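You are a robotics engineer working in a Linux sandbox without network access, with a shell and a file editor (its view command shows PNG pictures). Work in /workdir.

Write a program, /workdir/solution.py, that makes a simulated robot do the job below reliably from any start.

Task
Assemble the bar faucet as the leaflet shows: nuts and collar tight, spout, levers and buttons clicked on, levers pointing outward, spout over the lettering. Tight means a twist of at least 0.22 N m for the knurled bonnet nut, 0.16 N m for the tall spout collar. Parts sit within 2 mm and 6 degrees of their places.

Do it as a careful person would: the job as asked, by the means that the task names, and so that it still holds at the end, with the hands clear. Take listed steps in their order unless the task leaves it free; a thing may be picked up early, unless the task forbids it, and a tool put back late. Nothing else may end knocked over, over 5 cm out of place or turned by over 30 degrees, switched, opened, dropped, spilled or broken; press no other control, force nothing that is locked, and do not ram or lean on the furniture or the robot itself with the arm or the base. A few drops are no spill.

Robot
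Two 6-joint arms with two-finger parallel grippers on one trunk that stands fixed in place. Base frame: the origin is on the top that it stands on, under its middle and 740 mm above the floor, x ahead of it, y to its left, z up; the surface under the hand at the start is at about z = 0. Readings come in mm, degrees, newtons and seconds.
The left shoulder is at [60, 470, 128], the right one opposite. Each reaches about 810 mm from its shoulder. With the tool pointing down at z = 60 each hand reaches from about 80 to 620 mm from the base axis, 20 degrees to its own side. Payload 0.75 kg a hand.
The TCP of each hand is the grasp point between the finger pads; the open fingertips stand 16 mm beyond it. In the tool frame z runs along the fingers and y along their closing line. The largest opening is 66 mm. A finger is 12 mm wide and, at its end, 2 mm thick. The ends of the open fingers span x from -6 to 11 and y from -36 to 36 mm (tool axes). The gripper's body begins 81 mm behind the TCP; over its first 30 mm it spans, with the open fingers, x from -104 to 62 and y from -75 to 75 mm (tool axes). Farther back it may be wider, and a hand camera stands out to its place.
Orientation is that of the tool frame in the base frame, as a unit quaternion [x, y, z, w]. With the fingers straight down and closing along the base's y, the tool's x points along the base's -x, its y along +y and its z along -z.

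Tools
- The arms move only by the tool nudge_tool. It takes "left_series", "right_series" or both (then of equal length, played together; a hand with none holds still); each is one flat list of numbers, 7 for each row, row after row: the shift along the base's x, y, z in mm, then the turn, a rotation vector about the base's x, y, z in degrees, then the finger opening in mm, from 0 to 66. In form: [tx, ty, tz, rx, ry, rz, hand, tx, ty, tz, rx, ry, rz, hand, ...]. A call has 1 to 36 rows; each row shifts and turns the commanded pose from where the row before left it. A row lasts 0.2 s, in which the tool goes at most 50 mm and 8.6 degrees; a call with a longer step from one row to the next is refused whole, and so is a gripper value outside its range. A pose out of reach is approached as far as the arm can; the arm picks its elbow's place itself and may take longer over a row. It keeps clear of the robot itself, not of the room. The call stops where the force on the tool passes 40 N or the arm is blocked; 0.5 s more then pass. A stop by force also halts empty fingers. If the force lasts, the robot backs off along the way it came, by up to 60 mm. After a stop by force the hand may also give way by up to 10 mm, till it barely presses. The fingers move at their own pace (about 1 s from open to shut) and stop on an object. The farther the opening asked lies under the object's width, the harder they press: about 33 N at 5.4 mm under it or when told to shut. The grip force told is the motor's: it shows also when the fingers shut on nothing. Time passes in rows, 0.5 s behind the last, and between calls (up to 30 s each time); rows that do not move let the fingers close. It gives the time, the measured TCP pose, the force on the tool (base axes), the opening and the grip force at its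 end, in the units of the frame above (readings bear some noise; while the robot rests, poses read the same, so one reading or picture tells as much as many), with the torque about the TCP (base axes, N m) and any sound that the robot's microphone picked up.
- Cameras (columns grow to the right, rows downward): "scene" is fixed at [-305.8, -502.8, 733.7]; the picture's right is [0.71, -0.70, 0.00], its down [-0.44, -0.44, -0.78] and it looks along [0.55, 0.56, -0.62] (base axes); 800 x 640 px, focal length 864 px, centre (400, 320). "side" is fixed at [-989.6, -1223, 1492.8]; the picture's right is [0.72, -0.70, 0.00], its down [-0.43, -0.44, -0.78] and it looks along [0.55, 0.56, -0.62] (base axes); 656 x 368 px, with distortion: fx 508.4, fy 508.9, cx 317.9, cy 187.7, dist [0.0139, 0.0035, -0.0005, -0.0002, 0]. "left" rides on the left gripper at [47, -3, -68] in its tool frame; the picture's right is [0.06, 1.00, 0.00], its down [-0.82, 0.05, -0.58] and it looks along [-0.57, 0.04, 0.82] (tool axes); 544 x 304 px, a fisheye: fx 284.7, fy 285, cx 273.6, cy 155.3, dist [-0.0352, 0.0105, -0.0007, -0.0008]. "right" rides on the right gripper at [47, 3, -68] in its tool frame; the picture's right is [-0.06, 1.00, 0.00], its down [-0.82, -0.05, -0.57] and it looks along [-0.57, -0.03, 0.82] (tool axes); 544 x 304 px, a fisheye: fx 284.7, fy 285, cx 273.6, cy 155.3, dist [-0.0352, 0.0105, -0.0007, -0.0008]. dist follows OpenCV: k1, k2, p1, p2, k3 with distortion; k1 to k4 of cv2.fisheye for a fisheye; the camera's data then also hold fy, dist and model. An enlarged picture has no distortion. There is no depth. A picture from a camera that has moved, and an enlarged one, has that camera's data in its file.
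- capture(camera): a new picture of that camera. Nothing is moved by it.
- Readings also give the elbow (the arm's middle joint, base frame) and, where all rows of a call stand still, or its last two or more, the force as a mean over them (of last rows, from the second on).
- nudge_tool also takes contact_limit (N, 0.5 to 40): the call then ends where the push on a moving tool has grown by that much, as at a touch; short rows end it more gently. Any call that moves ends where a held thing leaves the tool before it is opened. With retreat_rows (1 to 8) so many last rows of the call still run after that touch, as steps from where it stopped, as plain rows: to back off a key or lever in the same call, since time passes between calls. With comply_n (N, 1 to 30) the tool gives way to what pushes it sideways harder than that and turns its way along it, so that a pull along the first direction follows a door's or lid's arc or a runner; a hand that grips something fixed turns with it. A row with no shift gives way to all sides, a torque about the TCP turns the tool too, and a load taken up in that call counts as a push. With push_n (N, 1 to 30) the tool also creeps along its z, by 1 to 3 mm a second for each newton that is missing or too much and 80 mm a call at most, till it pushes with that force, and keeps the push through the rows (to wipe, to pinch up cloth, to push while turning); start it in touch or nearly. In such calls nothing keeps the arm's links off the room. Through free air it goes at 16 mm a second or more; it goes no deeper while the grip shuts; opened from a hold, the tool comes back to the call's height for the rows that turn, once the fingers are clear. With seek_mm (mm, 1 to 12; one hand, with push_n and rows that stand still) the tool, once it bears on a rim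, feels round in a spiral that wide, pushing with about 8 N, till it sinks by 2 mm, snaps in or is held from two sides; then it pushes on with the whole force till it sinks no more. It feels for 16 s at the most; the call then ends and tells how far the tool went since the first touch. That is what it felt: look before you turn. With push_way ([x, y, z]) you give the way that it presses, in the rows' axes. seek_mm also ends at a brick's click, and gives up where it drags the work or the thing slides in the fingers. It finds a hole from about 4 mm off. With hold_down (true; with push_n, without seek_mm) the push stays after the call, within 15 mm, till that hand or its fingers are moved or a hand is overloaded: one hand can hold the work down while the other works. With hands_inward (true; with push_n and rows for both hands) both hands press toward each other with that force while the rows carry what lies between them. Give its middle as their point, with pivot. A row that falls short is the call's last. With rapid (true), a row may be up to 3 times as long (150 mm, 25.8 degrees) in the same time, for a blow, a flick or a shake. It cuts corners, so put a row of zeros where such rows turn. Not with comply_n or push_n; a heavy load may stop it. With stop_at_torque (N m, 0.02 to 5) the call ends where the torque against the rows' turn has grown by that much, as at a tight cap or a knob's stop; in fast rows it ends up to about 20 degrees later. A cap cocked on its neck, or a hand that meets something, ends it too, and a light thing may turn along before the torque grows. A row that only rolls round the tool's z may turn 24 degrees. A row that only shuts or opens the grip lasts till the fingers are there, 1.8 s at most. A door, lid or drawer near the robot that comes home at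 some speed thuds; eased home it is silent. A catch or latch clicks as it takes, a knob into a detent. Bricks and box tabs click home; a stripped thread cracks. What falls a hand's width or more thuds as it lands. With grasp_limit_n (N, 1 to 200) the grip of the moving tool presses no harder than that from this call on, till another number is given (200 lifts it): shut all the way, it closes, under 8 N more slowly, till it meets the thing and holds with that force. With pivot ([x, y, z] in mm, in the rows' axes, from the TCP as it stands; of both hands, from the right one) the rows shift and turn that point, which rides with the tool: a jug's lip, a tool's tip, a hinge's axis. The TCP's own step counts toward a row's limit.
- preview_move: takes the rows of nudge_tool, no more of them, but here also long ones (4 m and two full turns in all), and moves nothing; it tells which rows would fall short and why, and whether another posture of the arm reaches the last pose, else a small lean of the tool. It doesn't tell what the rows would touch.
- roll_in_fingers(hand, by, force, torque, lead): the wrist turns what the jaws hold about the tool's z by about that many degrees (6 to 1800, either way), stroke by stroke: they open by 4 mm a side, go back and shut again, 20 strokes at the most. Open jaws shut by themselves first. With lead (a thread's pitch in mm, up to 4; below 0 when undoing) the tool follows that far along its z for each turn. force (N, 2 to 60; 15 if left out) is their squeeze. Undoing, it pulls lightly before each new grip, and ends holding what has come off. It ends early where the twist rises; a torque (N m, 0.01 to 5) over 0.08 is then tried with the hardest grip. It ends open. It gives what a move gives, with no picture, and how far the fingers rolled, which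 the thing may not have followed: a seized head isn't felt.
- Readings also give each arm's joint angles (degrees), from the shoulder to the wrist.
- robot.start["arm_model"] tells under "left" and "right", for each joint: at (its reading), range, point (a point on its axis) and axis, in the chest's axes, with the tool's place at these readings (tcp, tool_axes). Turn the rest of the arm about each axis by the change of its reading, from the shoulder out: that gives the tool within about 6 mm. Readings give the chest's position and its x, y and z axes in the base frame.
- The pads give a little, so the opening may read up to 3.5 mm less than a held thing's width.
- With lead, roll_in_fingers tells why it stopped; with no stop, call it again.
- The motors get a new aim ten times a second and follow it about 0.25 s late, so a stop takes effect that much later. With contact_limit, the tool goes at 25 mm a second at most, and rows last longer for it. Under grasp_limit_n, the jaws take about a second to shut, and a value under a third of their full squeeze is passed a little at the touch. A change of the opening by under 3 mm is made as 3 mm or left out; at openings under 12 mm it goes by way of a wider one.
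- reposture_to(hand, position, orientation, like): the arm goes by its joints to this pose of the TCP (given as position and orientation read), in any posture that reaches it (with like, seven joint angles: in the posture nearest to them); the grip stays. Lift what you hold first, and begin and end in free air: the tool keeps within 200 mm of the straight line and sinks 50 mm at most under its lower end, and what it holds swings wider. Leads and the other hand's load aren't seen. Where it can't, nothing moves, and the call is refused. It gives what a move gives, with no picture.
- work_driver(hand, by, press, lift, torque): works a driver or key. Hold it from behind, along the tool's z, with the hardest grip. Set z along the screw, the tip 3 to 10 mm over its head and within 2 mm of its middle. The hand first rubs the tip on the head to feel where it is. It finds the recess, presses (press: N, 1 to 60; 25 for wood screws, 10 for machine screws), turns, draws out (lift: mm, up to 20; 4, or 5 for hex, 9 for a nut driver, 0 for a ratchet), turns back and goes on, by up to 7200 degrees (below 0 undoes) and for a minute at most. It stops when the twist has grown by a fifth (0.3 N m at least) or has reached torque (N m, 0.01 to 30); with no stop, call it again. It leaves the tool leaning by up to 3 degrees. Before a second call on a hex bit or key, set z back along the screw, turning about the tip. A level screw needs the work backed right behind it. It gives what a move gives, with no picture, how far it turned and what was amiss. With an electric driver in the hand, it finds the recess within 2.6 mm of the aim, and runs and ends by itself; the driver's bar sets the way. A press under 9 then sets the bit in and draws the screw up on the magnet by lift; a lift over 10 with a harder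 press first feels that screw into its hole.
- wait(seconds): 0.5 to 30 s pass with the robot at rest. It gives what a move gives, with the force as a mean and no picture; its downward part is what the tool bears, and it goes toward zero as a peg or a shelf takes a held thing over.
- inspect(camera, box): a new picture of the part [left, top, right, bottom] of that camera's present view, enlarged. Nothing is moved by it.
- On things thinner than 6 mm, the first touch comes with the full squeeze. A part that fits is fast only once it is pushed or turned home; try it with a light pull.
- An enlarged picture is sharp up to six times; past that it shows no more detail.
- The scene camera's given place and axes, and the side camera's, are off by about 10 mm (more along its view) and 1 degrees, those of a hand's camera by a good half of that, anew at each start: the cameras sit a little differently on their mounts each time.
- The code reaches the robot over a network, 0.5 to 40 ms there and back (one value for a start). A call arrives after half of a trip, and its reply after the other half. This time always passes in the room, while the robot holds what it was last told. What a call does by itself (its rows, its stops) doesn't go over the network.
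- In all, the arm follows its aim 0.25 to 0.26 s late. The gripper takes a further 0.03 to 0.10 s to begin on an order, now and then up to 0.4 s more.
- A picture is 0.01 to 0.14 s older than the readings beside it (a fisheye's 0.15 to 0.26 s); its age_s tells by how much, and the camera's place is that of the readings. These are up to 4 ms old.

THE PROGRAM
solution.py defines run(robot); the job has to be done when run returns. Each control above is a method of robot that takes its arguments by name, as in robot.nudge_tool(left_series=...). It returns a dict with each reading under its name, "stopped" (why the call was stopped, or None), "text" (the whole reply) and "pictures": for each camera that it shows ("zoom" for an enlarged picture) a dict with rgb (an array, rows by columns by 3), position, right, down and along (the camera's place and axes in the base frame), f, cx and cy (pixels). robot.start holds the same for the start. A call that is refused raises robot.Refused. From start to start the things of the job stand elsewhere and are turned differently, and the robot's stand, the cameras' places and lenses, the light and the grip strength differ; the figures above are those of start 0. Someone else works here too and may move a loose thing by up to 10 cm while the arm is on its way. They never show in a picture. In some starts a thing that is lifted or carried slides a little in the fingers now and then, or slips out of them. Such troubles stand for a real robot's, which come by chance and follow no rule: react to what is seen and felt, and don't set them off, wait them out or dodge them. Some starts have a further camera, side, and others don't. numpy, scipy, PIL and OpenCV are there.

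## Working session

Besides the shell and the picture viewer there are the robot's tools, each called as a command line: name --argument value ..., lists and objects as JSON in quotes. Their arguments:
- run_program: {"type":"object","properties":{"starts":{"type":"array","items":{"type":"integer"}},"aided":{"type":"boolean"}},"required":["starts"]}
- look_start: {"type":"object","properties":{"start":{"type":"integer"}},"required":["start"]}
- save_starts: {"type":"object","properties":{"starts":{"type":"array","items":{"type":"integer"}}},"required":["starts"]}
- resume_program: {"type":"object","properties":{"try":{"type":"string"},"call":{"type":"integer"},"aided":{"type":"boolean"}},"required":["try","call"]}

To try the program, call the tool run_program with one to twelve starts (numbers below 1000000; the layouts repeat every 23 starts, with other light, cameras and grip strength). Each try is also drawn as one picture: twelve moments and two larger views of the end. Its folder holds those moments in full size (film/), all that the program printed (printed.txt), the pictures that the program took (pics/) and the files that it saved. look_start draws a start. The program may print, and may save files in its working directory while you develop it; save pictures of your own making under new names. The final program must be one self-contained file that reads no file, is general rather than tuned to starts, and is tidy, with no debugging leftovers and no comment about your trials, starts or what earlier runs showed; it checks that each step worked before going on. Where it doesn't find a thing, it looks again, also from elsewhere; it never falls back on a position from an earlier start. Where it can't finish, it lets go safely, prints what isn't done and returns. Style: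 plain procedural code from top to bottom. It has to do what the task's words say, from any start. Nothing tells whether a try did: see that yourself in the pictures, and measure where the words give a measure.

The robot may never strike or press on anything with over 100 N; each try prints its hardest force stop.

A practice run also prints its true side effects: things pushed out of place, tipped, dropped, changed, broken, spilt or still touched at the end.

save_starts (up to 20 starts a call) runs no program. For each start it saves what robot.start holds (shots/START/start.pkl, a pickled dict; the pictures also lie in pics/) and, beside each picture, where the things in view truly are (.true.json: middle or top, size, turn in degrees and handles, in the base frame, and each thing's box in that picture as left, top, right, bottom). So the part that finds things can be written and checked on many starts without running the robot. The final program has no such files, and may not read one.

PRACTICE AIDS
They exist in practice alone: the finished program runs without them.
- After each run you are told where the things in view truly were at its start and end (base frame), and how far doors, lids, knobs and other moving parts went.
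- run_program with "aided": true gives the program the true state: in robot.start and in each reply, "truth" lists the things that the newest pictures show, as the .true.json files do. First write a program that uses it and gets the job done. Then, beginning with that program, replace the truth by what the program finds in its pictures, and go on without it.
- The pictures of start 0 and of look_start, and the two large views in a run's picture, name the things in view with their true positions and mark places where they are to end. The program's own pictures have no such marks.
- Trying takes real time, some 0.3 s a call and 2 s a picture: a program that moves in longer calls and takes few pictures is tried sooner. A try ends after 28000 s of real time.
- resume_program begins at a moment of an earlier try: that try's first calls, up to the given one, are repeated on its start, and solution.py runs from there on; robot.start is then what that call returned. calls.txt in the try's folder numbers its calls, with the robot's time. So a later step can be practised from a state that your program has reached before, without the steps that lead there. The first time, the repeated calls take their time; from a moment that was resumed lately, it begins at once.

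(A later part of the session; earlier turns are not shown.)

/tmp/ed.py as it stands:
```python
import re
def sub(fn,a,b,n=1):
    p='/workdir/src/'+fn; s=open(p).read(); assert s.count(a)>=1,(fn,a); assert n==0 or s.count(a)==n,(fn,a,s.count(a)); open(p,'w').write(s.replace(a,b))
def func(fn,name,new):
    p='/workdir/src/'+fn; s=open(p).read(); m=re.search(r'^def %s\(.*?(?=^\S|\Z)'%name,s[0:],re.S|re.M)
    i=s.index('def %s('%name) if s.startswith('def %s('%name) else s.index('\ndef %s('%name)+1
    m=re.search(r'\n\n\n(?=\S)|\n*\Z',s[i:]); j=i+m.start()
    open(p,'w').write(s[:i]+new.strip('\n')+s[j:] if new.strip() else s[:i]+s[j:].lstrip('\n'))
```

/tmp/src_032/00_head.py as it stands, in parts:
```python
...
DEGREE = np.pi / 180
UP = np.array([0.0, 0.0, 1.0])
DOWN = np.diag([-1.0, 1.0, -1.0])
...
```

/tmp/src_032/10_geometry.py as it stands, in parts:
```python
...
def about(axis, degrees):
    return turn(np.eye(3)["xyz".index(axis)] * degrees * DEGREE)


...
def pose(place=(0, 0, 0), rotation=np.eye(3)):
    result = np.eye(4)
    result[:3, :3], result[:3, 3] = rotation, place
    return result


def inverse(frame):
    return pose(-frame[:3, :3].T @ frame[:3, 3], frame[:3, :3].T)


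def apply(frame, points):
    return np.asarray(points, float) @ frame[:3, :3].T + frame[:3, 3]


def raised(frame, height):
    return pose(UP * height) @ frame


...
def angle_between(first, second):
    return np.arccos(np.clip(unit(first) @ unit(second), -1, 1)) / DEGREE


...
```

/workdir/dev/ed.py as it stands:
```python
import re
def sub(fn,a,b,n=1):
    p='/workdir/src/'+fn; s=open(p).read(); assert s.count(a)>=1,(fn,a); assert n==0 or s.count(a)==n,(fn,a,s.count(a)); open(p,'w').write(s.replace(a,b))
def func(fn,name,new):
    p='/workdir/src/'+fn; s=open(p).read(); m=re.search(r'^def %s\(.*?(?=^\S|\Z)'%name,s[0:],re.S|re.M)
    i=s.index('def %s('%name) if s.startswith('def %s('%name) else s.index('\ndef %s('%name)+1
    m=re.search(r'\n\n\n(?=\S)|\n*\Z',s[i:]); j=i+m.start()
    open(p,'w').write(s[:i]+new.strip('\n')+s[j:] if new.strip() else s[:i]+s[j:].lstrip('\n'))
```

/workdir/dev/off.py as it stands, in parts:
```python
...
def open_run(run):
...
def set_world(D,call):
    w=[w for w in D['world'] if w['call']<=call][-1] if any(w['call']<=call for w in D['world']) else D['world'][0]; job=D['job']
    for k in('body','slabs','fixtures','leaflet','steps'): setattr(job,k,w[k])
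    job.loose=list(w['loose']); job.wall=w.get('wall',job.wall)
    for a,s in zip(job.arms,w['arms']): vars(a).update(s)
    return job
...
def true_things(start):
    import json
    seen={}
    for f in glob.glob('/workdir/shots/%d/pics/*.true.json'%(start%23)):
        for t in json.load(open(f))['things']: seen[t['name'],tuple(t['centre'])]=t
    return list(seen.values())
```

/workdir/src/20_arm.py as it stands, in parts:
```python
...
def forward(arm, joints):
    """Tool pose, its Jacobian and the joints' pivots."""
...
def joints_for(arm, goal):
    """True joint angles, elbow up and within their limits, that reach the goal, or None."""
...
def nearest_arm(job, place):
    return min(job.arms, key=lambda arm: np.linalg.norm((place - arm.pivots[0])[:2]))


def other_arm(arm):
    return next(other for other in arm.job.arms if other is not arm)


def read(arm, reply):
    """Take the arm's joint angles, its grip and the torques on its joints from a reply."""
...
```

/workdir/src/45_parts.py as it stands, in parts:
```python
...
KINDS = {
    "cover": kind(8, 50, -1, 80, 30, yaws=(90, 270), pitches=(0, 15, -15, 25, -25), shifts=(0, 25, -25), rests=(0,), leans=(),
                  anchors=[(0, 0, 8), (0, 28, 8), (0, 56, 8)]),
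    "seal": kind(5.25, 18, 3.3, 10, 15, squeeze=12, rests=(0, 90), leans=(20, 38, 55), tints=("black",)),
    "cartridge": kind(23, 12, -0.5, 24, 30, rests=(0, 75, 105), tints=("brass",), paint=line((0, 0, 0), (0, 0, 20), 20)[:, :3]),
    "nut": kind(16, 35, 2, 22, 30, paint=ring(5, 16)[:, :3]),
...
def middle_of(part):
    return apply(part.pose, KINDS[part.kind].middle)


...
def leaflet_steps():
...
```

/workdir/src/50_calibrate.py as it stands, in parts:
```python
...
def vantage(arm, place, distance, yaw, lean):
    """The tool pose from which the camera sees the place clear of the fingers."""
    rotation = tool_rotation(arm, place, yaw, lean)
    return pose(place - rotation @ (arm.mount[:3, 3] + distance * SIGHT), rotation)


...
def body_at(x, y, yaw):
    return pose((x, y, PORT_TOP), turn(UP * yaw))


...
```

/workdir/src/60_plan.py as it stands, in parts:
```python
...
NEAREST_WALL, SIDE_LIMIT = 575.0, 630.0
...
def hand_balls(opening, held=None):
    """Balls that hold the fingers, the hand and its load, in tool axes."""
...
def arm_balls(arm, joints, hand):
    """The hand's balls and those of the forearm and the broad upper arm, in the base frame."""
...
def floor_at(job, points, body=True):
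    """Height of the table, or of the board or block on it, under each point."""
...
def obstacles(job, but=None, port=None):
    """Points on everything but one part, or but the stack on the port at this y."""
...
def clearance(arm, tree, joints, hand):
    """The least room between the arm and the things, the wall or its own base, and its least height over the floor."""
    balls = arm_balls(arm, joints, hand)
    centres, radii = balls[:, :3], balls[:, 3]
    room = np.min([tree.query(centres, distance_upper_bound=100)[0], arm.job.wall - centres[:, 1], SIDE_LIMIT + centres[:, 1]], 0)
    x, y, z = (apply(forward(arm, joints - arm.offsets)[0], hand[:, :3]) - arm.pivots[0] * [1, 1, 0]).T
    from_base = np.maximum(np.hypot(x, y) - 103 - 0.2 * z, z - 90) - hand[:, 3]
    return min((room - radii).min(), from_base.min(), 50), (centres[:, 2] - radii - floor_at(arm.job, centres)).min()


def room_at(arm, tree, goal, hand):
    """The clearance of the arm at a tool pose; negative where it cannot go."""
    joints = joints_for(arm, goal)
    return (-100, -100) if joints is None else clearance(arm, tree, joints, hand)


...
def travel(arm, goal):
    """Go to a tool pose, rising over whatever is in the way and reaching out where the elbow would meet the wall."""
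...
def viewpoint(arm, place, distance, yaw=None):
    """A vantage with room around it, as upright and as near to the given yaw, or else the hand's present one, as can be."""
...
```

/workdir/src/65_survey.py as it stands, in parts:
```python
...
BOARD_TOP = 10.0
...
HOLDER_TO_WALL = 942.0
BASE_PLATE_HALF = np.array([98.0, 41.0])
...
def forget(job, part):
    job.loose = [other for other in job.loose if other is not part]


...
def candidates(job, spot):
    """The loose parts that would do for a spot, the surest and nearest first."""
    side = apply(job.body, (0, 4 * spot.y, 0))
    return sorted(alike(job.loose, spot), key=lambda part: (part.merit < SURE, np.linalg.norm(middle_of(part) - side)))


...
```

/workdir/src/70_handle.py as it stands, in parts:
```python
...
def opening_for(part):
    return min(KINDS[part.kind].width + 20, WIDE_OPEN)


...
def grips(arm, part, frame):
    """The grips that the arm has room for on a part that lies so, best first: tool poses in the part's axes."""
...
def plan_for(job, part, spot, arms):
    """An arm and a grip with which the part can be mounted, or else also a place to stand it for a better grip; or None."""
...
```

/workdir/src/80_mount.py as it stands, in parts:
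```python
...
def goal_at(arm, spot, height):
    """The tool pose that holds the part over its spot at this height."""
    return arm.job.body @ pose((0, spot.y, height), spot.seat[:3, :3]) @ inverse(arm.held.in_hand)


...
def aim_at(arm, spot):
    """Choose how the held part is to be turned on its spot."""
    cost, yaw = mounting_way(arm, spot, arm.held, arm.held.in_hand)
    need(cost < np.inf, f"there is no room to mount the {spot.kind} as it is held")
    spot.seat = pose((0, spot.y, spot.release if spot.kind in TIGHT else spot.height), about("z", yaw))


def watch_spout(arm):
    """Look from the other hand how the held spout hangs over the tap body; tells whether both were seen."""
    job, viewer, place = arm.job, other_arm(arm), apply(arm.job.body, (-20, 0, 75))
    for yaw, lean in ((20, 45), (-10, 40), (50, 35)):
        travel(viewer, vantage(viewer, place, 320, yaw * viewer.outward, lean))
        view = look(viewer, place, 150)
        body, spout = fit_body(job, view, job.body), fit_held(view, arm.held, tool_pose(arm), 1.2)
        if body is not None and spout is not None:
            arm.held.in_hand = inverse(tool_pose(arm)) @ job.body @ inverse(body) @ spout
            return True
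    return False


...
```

```bash
cd /workdir; cat > dev/ws.py <<'E'
exec(open('dev/off.py').read())
D=open_run('030_start7'); job=set_world(D,870)
spout=[p for p in job.loose if p.kind=='spout'][0]; job.loose=[spout]
spot=job.steps[-1]
holder=[s for s in job.slabs if s.pose[2,3]>30][0]
def yawof(g):
    r=g[:3,:3]@DOWN; return round(np.degrees(np.arctan2(-r[0,1],r[1,1])))%360
for sx,sy in ((370,-310),(420,-360)):
  holder.pose=pose((sx,sy,54))
  for syaw in (-30,0,30):
    spout.pose=pose((sx,sy,53),about('z',syaw)); 
    for b in ((248,10,3),(330,10,-3),(250,-45,-5),(335,-45,0)):
        job.body=body_at(b[0],b[1],b[2]*DEGREE)
        p=plan_for(job,spout,spot,job.arms)
        if not p: print(sx,sy,syaw,b,'none'); continue
        arm=p.arm; spout.in_hand=inverse(p.grip); arm.held=spout
        aim_at(arm,spot); out=[]
        j=joints_for(arm,goal_at(arm,spot,spot.entry+9)); B=arm_balls(arm,j,hand_balls(14,spout))
        v=other_arm(arm); place=apply(job.body,(-20,0,75)); tree=obstacles(job,but=spout)
        for yaw,lean in ((20,45),(-10,40),(50,35)):
            g=vantage(v,place,320,yaw*v.outward,lean); jv=joints_for(v,g)
            if jv is None: out.append('   unreach  '); continue
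            V=arm_balls(v,jv,hand_balls(66)); d=(np.linalg.norm(V[:,None,:3]-B[None,:,:3],axis=2)-V[:,None,3]-B[None,:,3]).min()
            out.append('%3.0f/%3.0f a%3.0f'%(*clearance(v,tree,jv,hand_balls(66)),d))
        arm.held=None
        print(sx,sy,'%3d'%syaw,b,'%s%3d c%3.0f'%(p.arm.side[0],yawof(p.grip),p.cost),' | '.join(out),flush=True)
E
python dev/ws.py
```

```text
370 -310 -30 (248, 10, 3) r270 c 64 -74/271 a114 | -73/266 a121 |   3/318 a 90
370 -310 -30 (330, 10, -3) r270 c 64 -56/255 a108 | -53/252 a114 |  23/312 a 87
370 -310 -30 (250, -45, -5) r270 c 64 -31/272 a109 | -29/267 a115 |  50/319 a 88
370 -310 -30 (335, -45, 0) r270 c 64  -9/265 a110 |  -6/261 a117 |  50/314 a 88
370 -310   0 (248, 10, 3) r270 c 63 -74/271 a114 | -73/266 a121 |   3/318 a 90
370 -310   0 (330, 10, -3) r270 c 63 -56/255 a108 | -53/252 a114 |  23/312 a 87
370 -310   0 (250, -45, -5) r270 c 63 -31/272 a109 | -29/267 a115 |  50/319 a 88
370 -310   0 (335, -45, 0) r270 c 63  -9/265 a110 |  -6/261 a117 |  50/314 a 88
370 -310  30 (248, 10, 3) r270 c 62 -74/271 a114 | -73/266 a121 |   3/318 a 90
370 -310  30 (330, 10, -3) r270 c 62 -56/255 a108 | -53/252 a114 |  23/312 a 87
370 -310  30 (250, -45, -5) r270 c 62 -31/272 a109 | -29/267 a115 |  50/319 a 88
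370 -310  30 (335, -45, 0) r270 c 62  -9/265 a110 |  -6/261 a117 |  50/314 a 88
420 -360 -30 (248, 10, 3) r270 c 64 -74/271 a114 | -73/266 a121 |   3/318 a 90
420 -360 -30 (330, 10, -3) r270 c 64 -56/255 a108 | -53/252 a114 |  23/312 a 87
420 -360 -30 (250, -45, -5) r270 c 64 -31/272 a109 | -29/267 a115 |  50/319 a 88
420 -360 -30 (335, -45, 0) r270 c 64  -9/265 a110 |  -6/261 a117 |  50/314 a 88
420 -360   0 (248, 10, 3) r270 c 63 -74/271 a114 | -73/266 a121 |   3/318 a 90
420 -360   0 (330, 10, -3) r270 c 63 -56/255 a108 | -53/252 a114 |  23/312 a 87
420 -360   0 (250, -45, -5) r270 c 63 -31/272 a109 | -29/267 a115 |  50/319 a 88
420 -360   0 (335, -45, 0) r270 c 63  -9/265 a110 |  -6/261 a117 |  50/314 a 88
420 -360  30 (248, 10, 3) r270 c 62 -74/271 a114 | -73/266 a121 |   3/318 a 90
420 -360  30 (330, 10, -3) r270 c 62 -56/255 a108 | -53/252 a114 |  23/312 a 87
420 -360  30 (250, -45, -5) r270 c 62 -31/272 a109 | -29/267 a115 |  50/319 a 88
420 -360  30 (335, -45, 0) r270 c 62  -9/265 a110 |  -6/261 a117 |  50/314 a 88
```

```bash
cd /workdir; cat > dev/ws2.py <<'E'
exec(open('dev/off.py').read())
D=open_run('030_start7'); job=set_world(D,870)
spout=[p for p in job.loose if p.kind=='spout'][0]; job.loose=[spout]
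spot=job.steps[-1]; job.wall=575
res={}
for b in ((248,10,3),(330,10,-3),(250,-45,-5),(335,-45,0)):
    job.body=body_at(b[0],b[1],b[2]*DEGREE)
    p=plan_for(job,spout,spot,job.arms)
    arm=p.arm; spout.in_hand=inverse(p.grip); arm.held=spout
    aim_at(arm,spot)
    T=goal_at(arm,spot,spot.entry+9); j=joints_for(arm,T); B=arm_balls(arm,j,hand_balls(14,spout))
    v=other_arm(arm); place=apply(job.body,(-20,0,75)); tree=obstacles(job,but=spout); hb=hand_balls(66)
    for key in product(range(-150,181,30),(0,15,30,45),(200,250,300)):
        yaw,lean,dist=key
        g=vantage(v,place,dist,yaw*v.outward,lean); jv=joints_for(v,g)
        if jv is None: res.setdefault(key,[]).append((-99,-99,0,0)); continue
        V=arm_balls(v,jv,hb); d=(np.linalg.norm(V[:,None,:3]-B[None,:,:3],axis=2)-V[:,None,3]-B[None,:,3]).min()
        eye=apply(g,v.mount[:3,3])-place
        res.setdefault(key,[]).append((min(clearance(v,tree,jv,hb)),d,np.degrees(np.arctan2(eye[1],eye[0])),90-angle_between(eye,UP)))
    arm.held=None
for k,r in res.items():
    r=np.array(r)
    if r[:,0].min()>12 and r[:,1].min()>30: print(k,'room %.0f arm %.0f az %s el %s'%(r[:,0].min(),r[:,1].min(),r[:,2].round(),r[:,3].round()))
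E
python dev/ws2.py
```

```text
(-150, 30, 250) room 22 arm 51 az [77. 83. 76. 82.] el [52. 54. 51. 54.]
(-120, 15, 250) room 50 arm 50 az [80. 84. 80. 83.] el [59. 60. 59. 60.]
(-120, 15, 300) room 50 arm 91 az [80. 84. 80. 83.] el [59. 60. 59. 60.]
(-120, 30, 200) room 36 arm 37 az [88. 94. 87. 92.] el [45. 47. 45. 46.]
(-90, 15, 250) room 50 arm 57 az [ 98. 102.  97. 101.] el [56. 57. 56. 57.]
(-90, 15, 300) room 50 arm 94 az [ 98. 102.  97. 101.] el [56. 57. 56. 57.]
(-90, 30, 200) room 31 arm 47 az [101. 106. 100. 105.] el [41. 42. 41. 42.]
(-60, 15, 250) room 50 arm 39 az [116. 119. 115. 118.] el [56. 56. 56. 56.]
(-60, 15, 300) room 50 arm 81 az [116. 119. 115. 118.] el [56. 56. 56. 56.]
(-30, 15, 300) room 50 arm 68 az [133. 137. 133. 136.] el [58. 57. 58. 57.]
(30, 30, 300) room 23 arm 66 az [147. 154. 146. 152.] el [58. 55. 58. 56.]
(60, 30, 300) room 44 arm 63 az [151. 159. 149. 157.] el [68. 65. 68. 66.]
(90, 30, 300) room 50 arm 67 az [138. 153. 134. 150.] el [77. 74. 77. 75.]
(150, 30, 300) room 47 arm 66 az [69. 80. 67. 77.] el [71. 73. 70. 73.]
(180, 30, 250) room 37 arm 31 az [70. 77. 68. 75.] el [61. 63. 60. 63.]
(180, 30, 300) room 29 arm 77 az [70. 77. 68. 75.] el [61. 63. 60. 63.]
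```

```bash
cd /workdir; python - <<'E'
import sys; sys.path.insert(0,'dev')
from ed import *
sub('src/80_mount.py','''    for yaw, lean in ((20, 45), (-10, 40), (50, 35)):
        travel(viewer, vantage(viewer, place, 320, yaw * viewer.outward, lean))''','''    for yaw, lean in ((30, 30), (-30, 15), (-60, 15)):
        travel(viewer, vantage(viewer, place, 300, yaw * viewer.outward, lean))''')
E
cat > dev/pl.py <<'E'
exec(open('dev/off.py').read())
for run in sys.argv[1:]:
    D=open_run(run); w=[w for w in D['world'] if 'carry_out' in w['tag']][0]; job=set_world(D,w['call'])
    sp=[p for p in job.loose if p.kind=='spout']
    hs=[s for s in job.slabs if s.pose[2,3]>30]
    job.wall=float(np.clip(hs[0].pose[1,3]+HOLDER_TO_WALL,NEAREST_WALL,SIDE_LIMIT)) if hs else 575
    # rebuild own-base slabs
    feet=[pose(a.pivots[0]*[1,1,0]) for a in job.arms]
    job.slabs=[s for s in job.slabs if abs(s.half[0]-125)<1 or s.pose[2,3]>30]+[Record(pose=raised(f,BOARD_TOP)@pose(rotation=about('z',y)),half=BASE_PLATE_HALF) for f in feet for y in range(0,180,45)]
    print(run,'wall',job.wall)
    job.steps=leaflet_steps()
    for spot in job.steps:
        t=time.time(); c=candidates(job,spot); p=None
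        for part in c:
            p=plan_for(job,part,spot,job.arms)
            if p: break
        if not c: print('  ',spot.name,'no part'); continue
        arm=p.arm if p else nearest_arm(job,middle_of(part))
        try: g=viewpoint(arm,middle_of(part),145+KINDS[part.kind].reach); vp='vp d%.0f lean %.0f'%(np.linalg.norm(apply(g,arm.mount[:3,3])-middle_of(part)),angle_between(g[:3,2],-UP))
        except Exception as e: vp=str(e)
        print('  %-9s'%spot.kind,middle_of(part).round(),'tilt %.0f'%angle_between(part.pose[:3,2],UP),p and '%s c%.0f sl%.0f %s'%(p.arm.side,getattr(p,'cost',-1),angle_between(p.grip[:3,2],-UP),'' if p.place is None else 'place %s'%p.place[:2,3]),vp,'%.1fs'%(time.time()-t),flush=True)
        forget(job,part); spot.on=True; spot.seat=pose((0,spot.y,spot.height),about('z',spot.yaws[0]))
E
python dev/pl.py 032_start4 032_start2 032_start3 032_start1
```

```text
032_start4 wall 630.0
  cover     [484. 301.  14.] tilt 6 left c17 sl0  vp d224 lean 0 0.3s
  seal      [213.   6.   4.] tilt 0 left c18 sl0  vp d154 lean 0 2.3s
  seal      [273. 385.  10.] tilt 51 left c40 sl15  vp d154 lean 0 1.4s
  seal      [171. 435.   5.] tilt 0 None vp d244 lean 0 1.1s
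  cartridge [396. 161.  34.] tilt 0 left c14 sl0  vp d168 lean 0 2.5s
  cartridge [321. 312.  33.] tilt 1 left c24 sl0  vp d168 lean 0 2.7s
  nut       [215. -63.  15.] tilt 0 left c16 sl0  vp d166 lean 0 2.5s
  nut       [ 331. -368.   14.] tilt 1 right c23 sl0  vp d166 lean 10 2.5s
  collar    [ 235. -380.   18.] tilt 90 right c-1 sl75 place [170.  15.] vp d170 lean 0 0.5s
  lever     [ 313. -202.   24.] tilt 0 right c31 sl15  vp d186 lean 0 0.6s
  lever     [452.  57.  14.] tilt 0 left c32 sl15  vp d186 lean 0 0.6s
  button    [ 433. -161.   14.] tilt 1 right c-1 sl0 place [200.   0.] vp d154 lean 0 2.7s
  button    [ 433. -221.   14.] tilt 0 right c14 sl0  vp d154 lean 0 2.7s
  spout     [ 376. -306.  115.] tilt 3 right c63 sl48  vp d224 lean 0 0.3s
032_start2 wall 581.4093851497768
  cover     [114. 311.   9.] tilt 1 left c42 sl25  vp d224 lean 30 0.4s
  seal      [174.  56.   4.] tilt 0 left c16 sl0  vp d154 lean 0 2.3s
  seal      [368.   9.   5.] tilt 0 right c19 sl0  vp d154 lean 0 2.5s
  seal      [208. 381.   4.] tilt 0 left c33 sl15  vp d154 lean 15 2.3s
  cartridge [278. 254.  33.] tilt 0 left c14 sl0  vp d168 lean 0 2.6s
  cartridge [365.  76.  28.] tilt 3 left c-1 sl0 place [140. -15.] vp d168 lean 0 2.6s
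  nut       [411. -87.  16.] tilt 0 right c15 sl0  vp d166 lean 0 2.8s
  nut       [ 231. -432.   16.] tilt 1 right c38 sl30  vp d206 lean 0 2.5s
  collar    [  67. -298.   17.] tilt 90 right c83 sl45  vp d170 lean 15 0.4s
  lever     [ 261. -255.   25.] tilt 0 right c15 sl0  vp d186 lean 0 0.6s
  lever     [ 100. -196.   15.] tilt 0 right c16 sl0  vp d186 lean 0 0.6s
  button    [ 382. -215.   14.] tilt 0 right c15 sl0  vp d154 lean 0 2.6s
  button    [ 381. -275.   15.] tilt 0 right c14 sl0  vp d154 lean 0 2.5s
  spout     [ 327. -363.  119.] tilt 4 right c66 sl48  vp d224 lean 0 0.3s
032_start3 wall 628.6413680870612
  cover     [483. 299.  18.] tilt 7 left c23 sl0  vp d224 lean 0 0.4s
  seal      [343. 123.   5.] tilt 0 left c42 sl15  vp d154 lean 0 1.1s
  seal      [181. 135.   4.] tilt 0 left c15 sl0  vp d154 lean 0 2.5s
  seal      [325. 454.   4.] tilt 0 left c-1 sl0 place [185.   0.] vp d154 lean 0 2.4s
  cartridge [342. 301.  33.] tilt 0 left c14 sl0  vp d168 lean 0 2.6s
  cartridge [196. 181.  24.] tilt 0 left c-1 sl0 place [170.   0.] vp d168 lean 0 2.6s
  nut       [ 522. -253.   16.] tilt 0 right c28 sl15  vp d166 lean 0 2.4s
  nut       [ 256. -411.   15.] tilt 0 right c15 sl0  vp d166 lean 0 2.6s
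  collar    [ 177. -252.   18.] tilt 90 right c53 sl45  vp d170 lean 0 0.7s
  lever     [ 315. -207.   24.] tilt 0 right c29 sl15  vp d186 lean 0 0.6s
  lever     [ 173. -366.   15.] tilt 0 right c35 sl15  vp d186 lean 15 0.5s
  button    [ 436. -167.   14.] tilt 1 right c-1 sl0 place [185.   0.] vp d154 lean 0 2.6s
  button    [ 435. -228.   14.] tilt 1 right c14 sl0  vp d154 lean 0 2.5s
  spout     [ 378. -312.  115.] tilt 4 right c64 sl48  vp d224 lean 0 0.3s
032_start1 wall 630.0
  cover     [367. 249.  19.] tilt 0 left c18 sl0  vp d224 lean 0 0.4s
  seal      [218. 143.  11.] tilt 53 right c53 sl15  vp d154 lean 20 0.5s
  seal      [205.  33.   4.] tilt 0 right c14 sl0  vp d154 lean 0 2.6s
  seal      [162. 117.   4.] tilt 0 left c-1 sl0 place [140.  15.] vp d154 lean 0 2.5s
  cartridge [317. 311.  34.] tilt 0 left c14 sl0  vp d168 lean 0 2.6s
  cartridge [196. 233.  26.] tilt 1 left c-1 sl0 place [140.  30.] vp d168 lean 0 2.7s
  nut       [ 173. -282.   15.] tilt 1 right c-1 sl0 place [140.  30.] vp d166 lean 0 2.4s
  nut       [ 481. -333.   14.] tilt 1 right c16 sl0  vp d166 lean 15 2.7s
  collar    [214. -44.  18.] tilt 89 left c-1 sl75 place [185.   0.] vp d170 lean 0 0.3s
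  lever     [ 311. -203.   24.] tilt 0 right c30 sl15  vp d186 lean 0 0.6s
  lever     [ 166. -133.   16.] tilt 0 right c17 sl0  vp d186 lean 0 0.6s
  button    [ 431. -162.   14.] tilt 1 right c-1 sl0 place [200.   0.] vp d154 lean 0 2.6s
  button    [ 431. -222.   14.] tilt 0 right c14 sl0  vp d154 lean 0 2.6s
  spout     [ 375. -306.  114.] tilt 3 right c63 sl48  vp d224 lean 0 0.3sTraceback (most recent call last):
  File "<stdin>", line 3, in <module>
  File "/workdir/dev/ed.py", line 3, in sub
    p='/workdir/src/'+fn; s=open(p).read(); assert s.count(a)>=1,(fn,a); assert n==0 or s.count(a)==n,(fn,a,s.count(a)); open(p,'w').write(s.replace(a,b))
                            ~~~~^^^
FileNotFoundError: [Errno 2] No such file or directory: '/workdir/src/src/80_mount.py'
```

```bash
cd /workdir; python - <<'E'
import sys; sys.path.insert(0,'dev')
from ed import *
sub('80_mount.py','''    for yaw, lean in ((20, 45), (-10, 40), (50, 35)):
        travel(viewer, vantage(viewer, place, 320, yaw * viewer.outward, lean))''','''    for yaw, lean in ((30, 30), (-30, 15), (-60, 15)):
        travel(viewer, vantage(viewer, place, 300, yaw * viewer.outward, lean))''')
E
cat > dev/dz.py <<'E'
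exec(open('dev/off.py').read())
D=open_run('032_start4'); w=[w for w in D['world'] if 'carry_out' in w['tag']][0]; job=set_world(D,w['call']); job.wall=630
feet=[pose(a.pivots[0]*[1,1,0]) for a in job.arms]
job.slabs=[s for s in job.slabs if abs(s.half[0]-125)<1 or s.pose[2,3]>30]+[Record(pose=raised(f,BOARD_TOP)@pose(rotation=about('z',y)),half=BASE_PLATE_HALF) for f in feet for y in range(0,180,45)]
print([ (t['name'],t['centre']) for t in true_things(4) if 'seal' in t['name']])
part=min(job.loose,key=lambda p:np.linalg.norm(p.pose[:2,3]-[171,435])); arm=job.arms[0]; spec=KINDS['seal']
print(arm.pivots[0],arm.offsets/DEGREE,arm.shift)
tree,hand=obstacles(job,but=part),hand_balls(opening_for(part))
for yaw in range(0,360,30):
    out=[]
    for pitch in (0,15,-15,30,-30,45,-45):
        grip=pose((0,0,spec.hold),about('z',yaw)@about('y',pitch)@DOWN)@pose(-spec.pinch)
        g=pose(part.pose[:3,3])@grip; j=joints_for(arm,g)
        if j is None: out.append('      --      '); continue
        balls=arm_balls(arm,j,hand); c,r=balls[:,:3],balls[:,3]
        x,y,z=(apply(forward(arm,j-arm.offsets)[0],hand[:,:3])-arm.pivots[0]*[1,1,0]).T
        fb=(np.maximum(np.hypot(x,y)-103-.2*z,z-90)-hand[:,3]).min()
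        out.append('t%3.0f b%3.0f h%3.0f'%((tree.query(c)[0]-r).min(),fb,(c[:,2]-r-floor_at(job,c)).min()))
    print('%3d'%yaw,' | '.join(out))
E
python dev/dz.py; cat dev/pr.py | head -30; cat dev/xprobe.py
```

```text
[('seat seal', [175.0, 429.0, 5.0]), ('seat seal', [212.0, 1.0, 5.0]), ('seat seal', [278.0, 378.0, 9.0])]
[ 59.29 467.86  80.  ] [-0.26  0.95 -0.57 -2.94  2.58 -0.92] [-0.71 -2.14  0.  ]
  0 t-11 b-24 h  6 | t  7 b-10 h  4 | t -3 b-36 h  4 | t  8 b -2 h  4 |       --       | t  7 b  5 h -2 |       --      
 30 t -1 b-36 h -4 | t  3 b-26 h -3 | t -7 b-44 h -6 | t  3 b-14 h -1 | t-10 b-56 h -2 | t  3 b -2 h -2 | t-19 b-62 h -4
 60 t -3 b-33 h -4 | t -5 b-31 h -6 | t -3 b-38 h -6 | t  2 b-27 h -6 | t-10 b-42 h -7 | t  2 b-20 h -7 | t-19 b-43 h -7
 90 t -3 b-36 h -4 | t-10 b-36 h -6 | t -3 b-36 h -6 | t-20 b-34 h -6 | t -3 b-34 h -7 | t-24 b-45 h -7 | t  2 b-29 h -7
120 t -3 b-34 h -4 | t-10 b-40 h -6 | t  3 b-25 h -4 | t-17 b-48 h -6 | t  3 b-16 h -4 | t-22 b-60 h -7 | t  3 b -4 h -4
150 t  6 b-24 h  6 | t-10 b-34 h  4 |       --       |       --       |       --       |       --       |       --      
180 t  5 b-28 h  6 | t-10 b-38 h  4 | t  6 b-16 h  4 |       --       |       --       |       --       |       --      
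210 t -3 b-36 h -4 | t-10 b-45 h -1 | t  3 b-28 h -3 | t-19 b-57 h -2 | t  3 b-18 h -1 | t-19 b-66 h -4 | t  3 b -4 h  0
240 t -3 b-33 h -4 | t-10 b-38 h -6 | t -3 b-31 h -6 | t-18 b-42 h -6 | t -5 b-28 h -7 | t-21 b-46 h -7 | t  2 b-26 h -7
270 t -3 b-36 h -4 | t -3 b-34 h -6 | t -3 b-35 h -6 | t  2 b-34 h -6 | t-11 b-34 h -7 | t  2 b-28 h -7 | t-20 b-34 h -7
300 t -3 b-32 h -4 | t  2 b-23 h -4 | t-10 b-39 h -6 | t  3 b-12 h -4 | t-14 b-48 h -7 | t  3 b -6 h-12 | t-18 b-54 h -7
330 t-10 b-17 h  6 | t  7 b -6 h  4 | t -2 b-29 h  4 | t  8 b -3 h  4 |       --       | t  1 b  2 h-12 |       --      
exec(open('dev/off.py').read())
import re,collections
D=open_run('034_start0'); arm=D['job'].arms[0]
P=pickle.load(open('runs/034_start0/probe.pkl','rb'))
S=[];why=collections.Counter()
for goals,js,t in P:
    m=re.search(r'\(row (\d+): ([^;]*);',t)
    why[m and m.group(2)]+=1
    if m and 'meet' in m.group(2) and int(m.group(1))>3:
        k=int(m.group(1))-1; S.append((goals[k-1],js[k-1],1)); 
    elif not m: S.append((goals[-1],js[-1],0))
print(why,len(S))
print(arm.pivots-arm.pivots[0]*[1,1,0])
hand=hand_balls(66)
if __name__=='__main__' and len(sys.argv)==1:
  for g,j,hit in S[:60]:
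    r=np.hypot(*(g[:3,3]-arm.pivots[0])[:2]); tool,J,pv=forward(arm,j)
    B=arm_balls(arm,j,hand)[:len(hand)]; sh=pv[1]
    d=np.linalg.norm(B[:,:3]-sh,axis=1)-B[:,3]; k=d.argmin()
    print(hit,'r %3.0f z %3.0f'%(r,g[2,3]),np.degrees(j).round(),'shoulder dist %.0f'%d[k],hand[k])
def experiment(robot):
    job = Record(robot=robot, snaps=0, body=np.eye(4)); job.arms=[make_arm(job, side) for side in ("left", "right")]
    arm=job.arms[0]; out=[]; rng=np.random.default_rng(1)
    move(arm,pose((260,400,200),DOWN))
    def goal(p):
        r,b,z,yaw,lean,side=p
        place=arm.pivots[0]*[1,1,0]+r*about('z',b)[:,0]+UP*z
        return pose(place,turn(about('z',b)[:,0]*side*DEGREE)@tool_rotation(arm,place,yaw+b,lean))
    lo=np.array([95,-60,8,-170,-50,-25]); hi=np.array([230,10,200,170,25,25])
    for n in range(260):
        here=forward(arm,command(arm))[0]; p=np.array([215,-20,100,rng.uniform(-160,160),0,0.]); rows=[]; goals=[]; js=[]
        target=rng.uniform(lo,hi); target[0]=95; target[2]=8+190*rng.uniform()**2
        for s in np.linspace(0,1,30):
            q=p+(target-p)*np.array([s,s,min(1,3*s),0,min(1,3*s),min(1,3*s)]); g=goal(q); j=joints_for(arm,g)
            if j is None: break
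            rows+=[float(x) for x in (*(twist_between(here,g)/np.repeat([1,DEGREE],3)),66)]; here=g; goals.append(g); js.append(j)
        if len(goals)<5: continue
        try: r=robot.preview_move(left_series=rows)
        except robot.Refused as e: print(e); continue
        out.append((goals,js,r['text']))
        if n<2: print(r['text'][:600])
    pickle.dump(out,open('probe.pkl','wb'))
```

```bash
cd /workdir; cat > dev/rr.py <<'E'
exec(open('dev/off.py').read())
for s in range(12):
    T=true_things(s); out=[]
    for t in T:
        c=np.array(t['centre']); r=min(np.hypot(c[0]-60,c[1]-470),np.hypot(c[0]-60,c[1]+470))
        if r<215 or abs(c[1])>440 or c[0]<110 or r>490: out.append('%s(%d,%d) r%d'%(t['name'][-9:],c[0],c[1],r))
    print(s,len(T),'; '.join(out))
E
python dev/rr.py; ./lg 032_start4 150 330 | grep -E "examine|TROUBLE|!!|plan_for" | head -30
```

```text
0 16  tap body(248,7) r499; onnet nut(394,91) r505
1 16  tap body(330,-1) r541
2 16 eck cover(112,312) r166; seat seal(366,9) r553; seat seal(205,381) r170; cartridge(365,79) r495; onnet nut(409,-87) r518; onnet nut(230,-431) r174; ut collar(66,-298) r172; ded lever(97,-197) r275
3 16  tap body(307,2) r529; seat seal(319,453) r259; onnet nut(253,-408) r202; onnet nut(517,-249) r507; ded lever(166,-366) r148
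4 16  tap body(321,10) r528; seat seal(175,429) r122; seat seal(212,1) r493; ut collar(232,-382) r193; ded lever(452,47) r576
5 16  tap body(289,-30) r496; seat seal(39,163) r307; seat seal(96,144) r327; cartridge(133,319) r167
6 16  tap body(303,-44) r490; seat seal(408,-96) r510; onnet nut(125,-296) r185
7 16 seat seal(434,-41) r569; seat seal(105,144) r329; ut collar(231,-457) r171; ded lever(98,-310) r164
8 16 seat seal(100,150) r322; onnet nut(421,-123) r500; ut collar(103,-292) r183; ded lever(271,-457) r211
9 16  tap body(325,10) r530; eck cover(446,91) r540; seat seal(89,92) r379; ded lever(451,-46) r576
10 16  tap body(301,6) r522; seat seal(453,64) r565; cartridge(413,-94) r515; onnet nut(244,-400) r196
11 16  tap body(325,10) r530; seat seal(241,422) r187; seat seal(463,23) r601; cartridge(418,122) r499
#169 v116 -> plan_for plan left cost 17 slant 0 place False
#169 v116 examine left ( cover [484.5 301. 13.6] tilt 6 yaw -111 m6.5)
#175 v120 -> examine ( cover [485.6 300.5 12.1] tilt 6 yaw -111 m7.4) cpu 3.3
#175 v120 -> plan_for plan left cost 17 slant 0 place False
#207 v129 -> plan_for plan left cost 18 slant 0 place False cpu 4.4
#207 v129 examine left ( seal [213.4 6.1 4.2] tilt 0 yaw -0 m3.2)
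#213 v134 -> examine ( seal [213.2 2.7 5.3] tilt 0 yaw 0 m3.4) cpu 5.2
#213 v134 -> plan_for plan left cost 18 slant 0 place False cpu 3.0
#241 v142 -> plan_for plan left cost 37 slant 0 place False cpu 3.0
#241 v142 examine left ( seal [171.1 435. 5.4] tilt 0 yaw -0 m2.4)
#245 v144 !! left hand out of reach, approached as far as the arm can: row 31 (row 31: the arm would meet the robot's body; short by 11.0 mm and 0.0 degrees)
#245 v144 TROUBLE the left arm was held up on its way @ carry_out/fetch/examine/travel
#250 v146 -> plan_for plan left cost 41 slant 15 place False cpu 3.0
#250 v146 examine left ( seal [168. 432.3 6.9] tilt 1 yaw 0 m2.8)
#252 v146 !! left hand out of reach, approached as far as the arm can: row 21 (row 21: the arm would meet the robot's body; short by 18.0 mm and 0.0 degrees)
#252 v146 TROUBLE the left arm was held up on its way @ carry_out/fetch/examine/travel
#257 v148 -> plan_for plan left cost 41 slant 15 place False cpu 2.8
#257 v148 examine left ( seal [168. 432.3 6.9] tilt 1 yaw 0 m2.8)
#259 v148 !! left hand out of reach, approached as far as the arm can: row 21 (row 21: the arm would meet the robot's body; short by 14.0 mm and 0.0 degrees)
#264 v151 !! left hand out of reach, approached as far as the arm can: row 1 (row 1: the arm would meet the robot's body; short by 9.0 mm and 0.0 degrees)
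#265 v152 -> examine ( seal [168.2 431.7 4.5] tilt 1 yaw -0 m3.2) cpu 4.1
#265 v152 -> plan_for plan left cost 40 slant 0 place False cpu 1.7
#266 v152 !! left hand out of reach, approached as far as the arm can: row 14 (row 14: the arm would meet the robot's body; short by 25.0 mm and 0.0 degrees)
#266 v152 TROUBLE the left arm was held up on its way @ carry_out/fetch/pick/take_hold/travel
#272 v154 -> plan_for plan left cost 40 slant 0 place False cpu 2.7
#272 v154 examine left ( seal [168.2 431.7 4.5] tilt 1 yaw -0 m3.2)
#280 v159 -> examine ( seal [168.8 431.7 5.8] tilt 1 yaw -0 m3.0) cpu 4.6
#280 v159 -> plan_for plan left cost 38 slant 0 place False cpu 1.8
#282 v159 !! left hand out of reach, approached as far as the arm can: row 16 (row 16: the arm would meet the robot's body; short by 15.0 mm and 0.0 degrees)
#282 v159 TROUBLE the left arm was held up on its way @ carry_out/fetch/pick/take_hold/travel
```

```bash
cd /workdir; cat > dev/pr2.py <<'E'
import sys; sys.argv.append('x')
exec(open('dev/pr.py').read())
rows=[]
for g,j,hit in S:
    x,y,z=(apply(g,hand[:,:3])-arm.pivots[0]*[1,1,0]).T
    fb=np.maximum(np.hypot(x,y)-103-.2*z,z-90)-hand[:,3]; k=fb.argmin()
    rows.append((hit,fb[k],np.hypot(x,y)[k],z[k],hand[k,3],hand[k,2],np.hypot(*(g[:3,3]-arm.pivots[0])[:2]),g[2,3],angle_between(g[:3,2],-UP),np.degrees(j[3]),np.degrees(j[4]),np.degrees(j[5]),np.degrees(j[2])))
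R=np.array(rows); print(len(R),R[:,0].sum())
H=R[R[:,0]==1]; print('hit fb pct',np.percentile(H[:,1],[0,10,25,50,75,90,100]))
N=R[R[:,0]==0]; print('free fb pct',np.percentile(N[:,1],[0,10,25,50,75,90,100]))
np.set_printoptions(precision=0)
print('hit fb r_ball z_ball rad ztool | r z tilt j4 j5 j6 elbow')
print(H[(H[:,7]<40)][np.argsort(H[(H[:,7]<40)][:,6])][:45])
E
python dev/pr2.py
```

```text
Counter({"the arm would meet the robot's body": 195, None: 65}) 260
[[   0.     0.    80. ]
 [   0.     0.   128. ]
 [  75.   -92.4  409.8]
 [ 200.8 -247.4  421. ]
 [ 263.8 -324.9  426.6]
 [ 263.  -323.9  321.9]]
260 195.0
hit fb pct [-19.39  -8.58  -3.78  -1.2    1.96   5.63  39.1 ]
free fb pct [-1.68 10.56 26.71 52.33 67.25 75.62 83.65]
hit fb r_ball z_ball rad ztool | r z tilt j4 j5 j6 elbow
[[   1.   -0.  107.   21.    0.   15.  120.   27.   43.   -1.   77.    0.  140.]
 [   1.   -2.  106.   24.    0.   15.  120.   23.   50.    1.   80.   -8.  138.]
 [   1.  -11.  105.   97.   18.  -76.  124.   17.   30.   16.   63.  -37.  151.]
 [   1.   -2.  118.   85.    0.  -30.  128.   40.   24.  -11.   68.   28.  149.]
 [   1.   -6.   98.    7.    0.   15.  128.    8.   37.   -7.   69.  -21.  143.]
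 [   1.  -10.   99.   98.   18.  -76.  128.   18.   25.  -17.   60.   35.  153.]
 [   1.    3.  116.   46.    0.   15.  128.   39.   44.   -9.   80.   29.  139.]
 [   1.    8.  117.   33.    0.   15.  128.   36.   34.    3.   74.  -10.  142.]
 [   1.   -8.  108.   66.    0.  -36.  128.   18.   18.   -7.   58.   29.  153.]
 [   1.   -3.  111.   52.    0.  -36.  128.   16.   29.   12.   64.   -1.  148.]
 [   1.   -3.  114.   69.    0.  -25.  128.   15.   43.   -6.   75. -128.  140.]
 [   1.   -5.  102.   19.    0.   15.  132.    8.   45.   -0.   75.   46.  138.]
 [   1.   -4.  115.   80.    0.  -36.  132.   25.   30.    0.   69.   28.  144.]
 [   1.    1.  110.   33.    0.   15.  136.   16.   50.    7.   81.  -54.  135.]
 [   1.    7.  114.   23.    0.   15.  136.   17.   43.    3.   76.  137.  138.]
 [   1.   -8.  132.  100.   18.  -76.  136.    9.   29.   -9.   63.  -16.  146.]
 [   1.    3.  120.   70.    0.  -25.  136.   16.   43.   -4.   76. -126.  138.]
 [   1.   -0.  120.   87.    0.  -36.  136.   33.   26.   -3.   68. -149.  145.]
 [   1.   -4.  104.   24.    0.   15.  136.    8.   48.   -2.   78.   60.  135.]
 [   1.   -2.  106.   25.    0.   15.  136.   18.   38.   -0.   73.   43.  140.]
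 [   1.    9.  121.   44.    0.   15.  136.   37.   40.    9.   78.  -32.  139.]
 [   1.   -9.  116.   99.   18.  -76.  141.   11.   20.   12.   56.    6.  152.]
 [   1.   -8.  111.   77.    0.  -14.  141.   37.   38.  -12.   75.   72.  141.]
 [   1.   -2.  106.   22.    0.   15.  141.    8.   46.   -3.   77.  -84.  135.]
 [   1.   -3.  105.   24.    0.   15.  141.   15.   41.    3.   74.   53.  138.]
 [   1.    6.  122.   64.    0.  -25.  141.    9.   43.    5.   74.  121.  137.]
 [   1.    4.  114.   33.    0.   15.  141.   28.   44.    2.   79. -140.  136.]
 [   1.   -1.  108.   29.    0.   15.  141.   13.   48.   -6.   78.   70.  135.]
 [   1.    1.  121.   87.    0.  -36.  145.   27.   30.   -9.   69. -129.  143.]
 [   1.    0.  111.   37.    0.   15.  145.   24.   49.    5.   82.   48.  133.]
 [   1.   -1.  109.   35.    0.   15.  145.   20.   46.   -2.   79.  -73.  134.]
 [   1.   -5.  114.   80.    0.  -30.  145.   32.   19.    9.   62.  -47.  148.]
 [   1.    1.  108.   18.    0.   15.  145.    9.   38.    3.   72.  -94.  138.]
 [   1.    2.  120.   74.    0.  -36.  145.   11.   35.    4.   69.  -53.  140.]
 [   1.    7.  117.   36.    0.   15.  149.   28.   53.    8.   85. -139.  131.]
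 [   1.    5.  117.   44.    0.   15.  149.   32.   43.    3.   80.  -56.  134.]
 [   1.    5.  112.   20.    0.   15.  149.    9.   40.   -0.   74.  -78.  136.]
 [   1.   -7.  111.   75.    0.  -53.  149.   29.   15.   16.   55.    3.  155.]
 [   1.    3.  123.   88.    0.  -19.  149.   40.   41.    4.   81.  111.  135.]
 [   1.  -10.  110.   98.   18.  -76.  149.   32.   21.  -22.   57.   58.  155.]
 [   1.   -9.  132.   99.   18.  -76.  149.    9.   24.   14.   58.   10.  148.]
 [   1.  -14.  117.   94.   18.  -76.  149.    9.   23.   22.   53.   -2.  153.]
 [   1.    3.  120.   66.    0.  -36.  149.   10.   32.    6.   67. -136.  141.]
 [   1.  -12.  127.   92.   18.  -76.  149.    9.   11.    2.   51.   36.  153.]
 [   1.   -1.  151.  115.   26.  -92.  149.    9.   34.    6.   68.   84.  140.]]
```

```bash
cd /workdir; python - <<'E'
import sys; sys.path.insert(0,'dev')
from ed import *
sub('60_plan.py','''    from_base = np.maximum(np.hypot(x, y) - 103 - 0.2 * z, z - 90) - hand[:, 3]
    return min((room - radii).min(), from_base.min(), 50), (centres[:, 2] - radii - floor_at(arm.job, centres)).min()''',
'''    from_base = (np.maximum(np.hypot(x, y) - 103 - 0.2 * z, z - 90) - hand[:, 3]).min()
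    # The robot itself holds the hand off its base, so a tight fit there may be tried.
    from_base = max(from_base, 4.5 + from_base / 4)
    return min((room - radii).min(), from_base, 50), (centres[:, 2] - radii - floor_at(arm.job, centres)).min()''')
E
python dev/pl.py 032_start4 | head -5
cat >> dev/dz.py <<'E'
for g in grips(arm,part,part.pose)[:12]:
    G=part.pose@g.pose; print('%.0f'%g.cost,g.slant,G[:3,2],G[:3,0],room_at(arm,tree,G,hand))
E
python dev/dz.py | tail -12
```

```text
032_start4 wall 630.0
  cover     [484. 301.  14.] tilt 6 left c17 sl0  vp d224 lean 0 0.4s
  seal      [213.   6.   4.] tilt 0 left c18 sl0  vp d154 lean 0 2.6s
  seal      [171. 435.   5.] tilt 0 left c67 sl15  vp d244 lean 0 1.4s
  seal      [273. 385.  10.] tilt 51 left c40 sl15  vp d154 lean 0 0.5s
180 t  5 b-28 h  6 | t-10 b-38 h  4 | t  6 b-16 h  4 |       --       |       --       |       --       |       --      
210 t -3 b-36 h -4 | t-10 b-45 h -1 | t  3 b-28 h -3 | t-19 b-57 h -2 | t  3 b-18 h -1 | t-19 b-66 h -4 | t  3 b -4 h  0
240 t -3 b-33 h -4 | t-10 b-38 h -6 | t -3 b-31 h -6 | t-18 b-42 h -6 | t -5 b-28 h -7 | t-21 b-46 h -7 | t  2 b-26 h -7
270 t -3 b-36 h -4 | t -3 b-34 h -6 | t -3 b-35 h -6 | t  2 b-34 h -6 | t-11 b-34 h -7 | t  2 b-28 h -7 | t-20 b-34 h -7
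300 t -3 b-32 h -4 | t  2 b-23 h -4 | t-10 b-39 h -6 | t  3 b-12 h -4 | t-14 b-48 h -7 | t  3 b -6 h-12 | t-18 b-54 h -7
330 t-10 b-17 h  6 | t  7 b -6 h  4 | t -2 b-29 h  4 | t  8 b -3 h  4 |       --       | t  1 b  2 h-12 |       --      
57 15 [-0.25  0.08 -0.97] [-0.93  0.25  0.26] (np.float64(3.247911906390719), np.float64(4.316860740159047))
59 15 [-0.22  0.14 -0.96] [-0.84  0.48  0.26] (np.float64(3.1369406491781398), np.float64(4.3236032154859885))
59 30 [-0.5   0.01 -0.87] [-0.87 -0.    0.5 ] (np.float64(3.967120266699254), np.float64(3.4397379062455204))
60 30 [-0.48  0.14 -0.87] [-0.84  0.22  0.5 ] (np.float64(3.854016146376395), np.float64(3.4370012897060445))
62 30 [-0.43  0.26 -0.86] [-0.75  0.43  0.5 ] (np.float64(3.7388575000459277), np.float64(3.446349165704749))
80 30 [-0.48 -0.12 -0.87] [-0.84 -0.23  0.5 ] (np.float64(3.0690054354691454), np.float64(3.4542900779544876))Traceback (most recent call last):
  File "/workdir/dev/pl.py", line 21, in <module>
    print('  %-9s'%spot.kind,middle_of(part).round(),'tilt %.0f'%angle_between(part.pose[:3,2],UP),p and '%s c%.0f sl%.0f %s'%(p.arm.side,getattr(p,'cost',-1),angle_between(p.grip[:3,2],-UP),'' if p.place is None else 'place %s'%p.place[:2,3]),vp,'%.1fs'%(time.time()-t),flush=True)
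    ~~~~~^^^^^^^^^^^^^^^^^^^^^^^^^^^^^^^^^^^^^^^^^^^^^^^^^^^^^^^^^^^^^^^^^^^^^^^^^^^^^^^^^^^^^^^^^^^^^^^^^^^^^^^^^^^^^^^^^^^^^^^^^^^^^^^^^^^^^^^^^^^^^^^^^^^^^^^^^^^^^^^^^^^^^^^^^^^^^^^^^^^^^^^^^^^^^^^^^^^^^^^^^^^^^^^^^^^^^^^^^^^^^^^^^^^^^^^^^^^^^^^^^^^^^^^^^^^^^^^^^^^^^^^^^^^^^^^^^
BrokenPipeError: [Errno 32] Broken pipe
Exception ignored on flushing sys.stdout:
BrokenPipeError: [Errno 32] Broken pipe
```

```bash
cd /workdir; sed -i 's|max(from_base, 4.5 + from_base / 4)|max(from_base, 4 + from_base / 3)|' src/60_plan.py; python dev/pl.py 032_start4 2>&1 | sed -n 3,5p; ./mk
```

```text
  seal      [213.   6.   4.] tilt 0 left c18 sl0  vp d154 lean 0 2.7s
  seal      [171. 435.   5.] tilt 0 left c85 sl15  vp d244 lean 0 1.4s
  seal      [273. 385.  10.] tilt 51 left c40 sl15  vp d154 lean 0 0.5s
```

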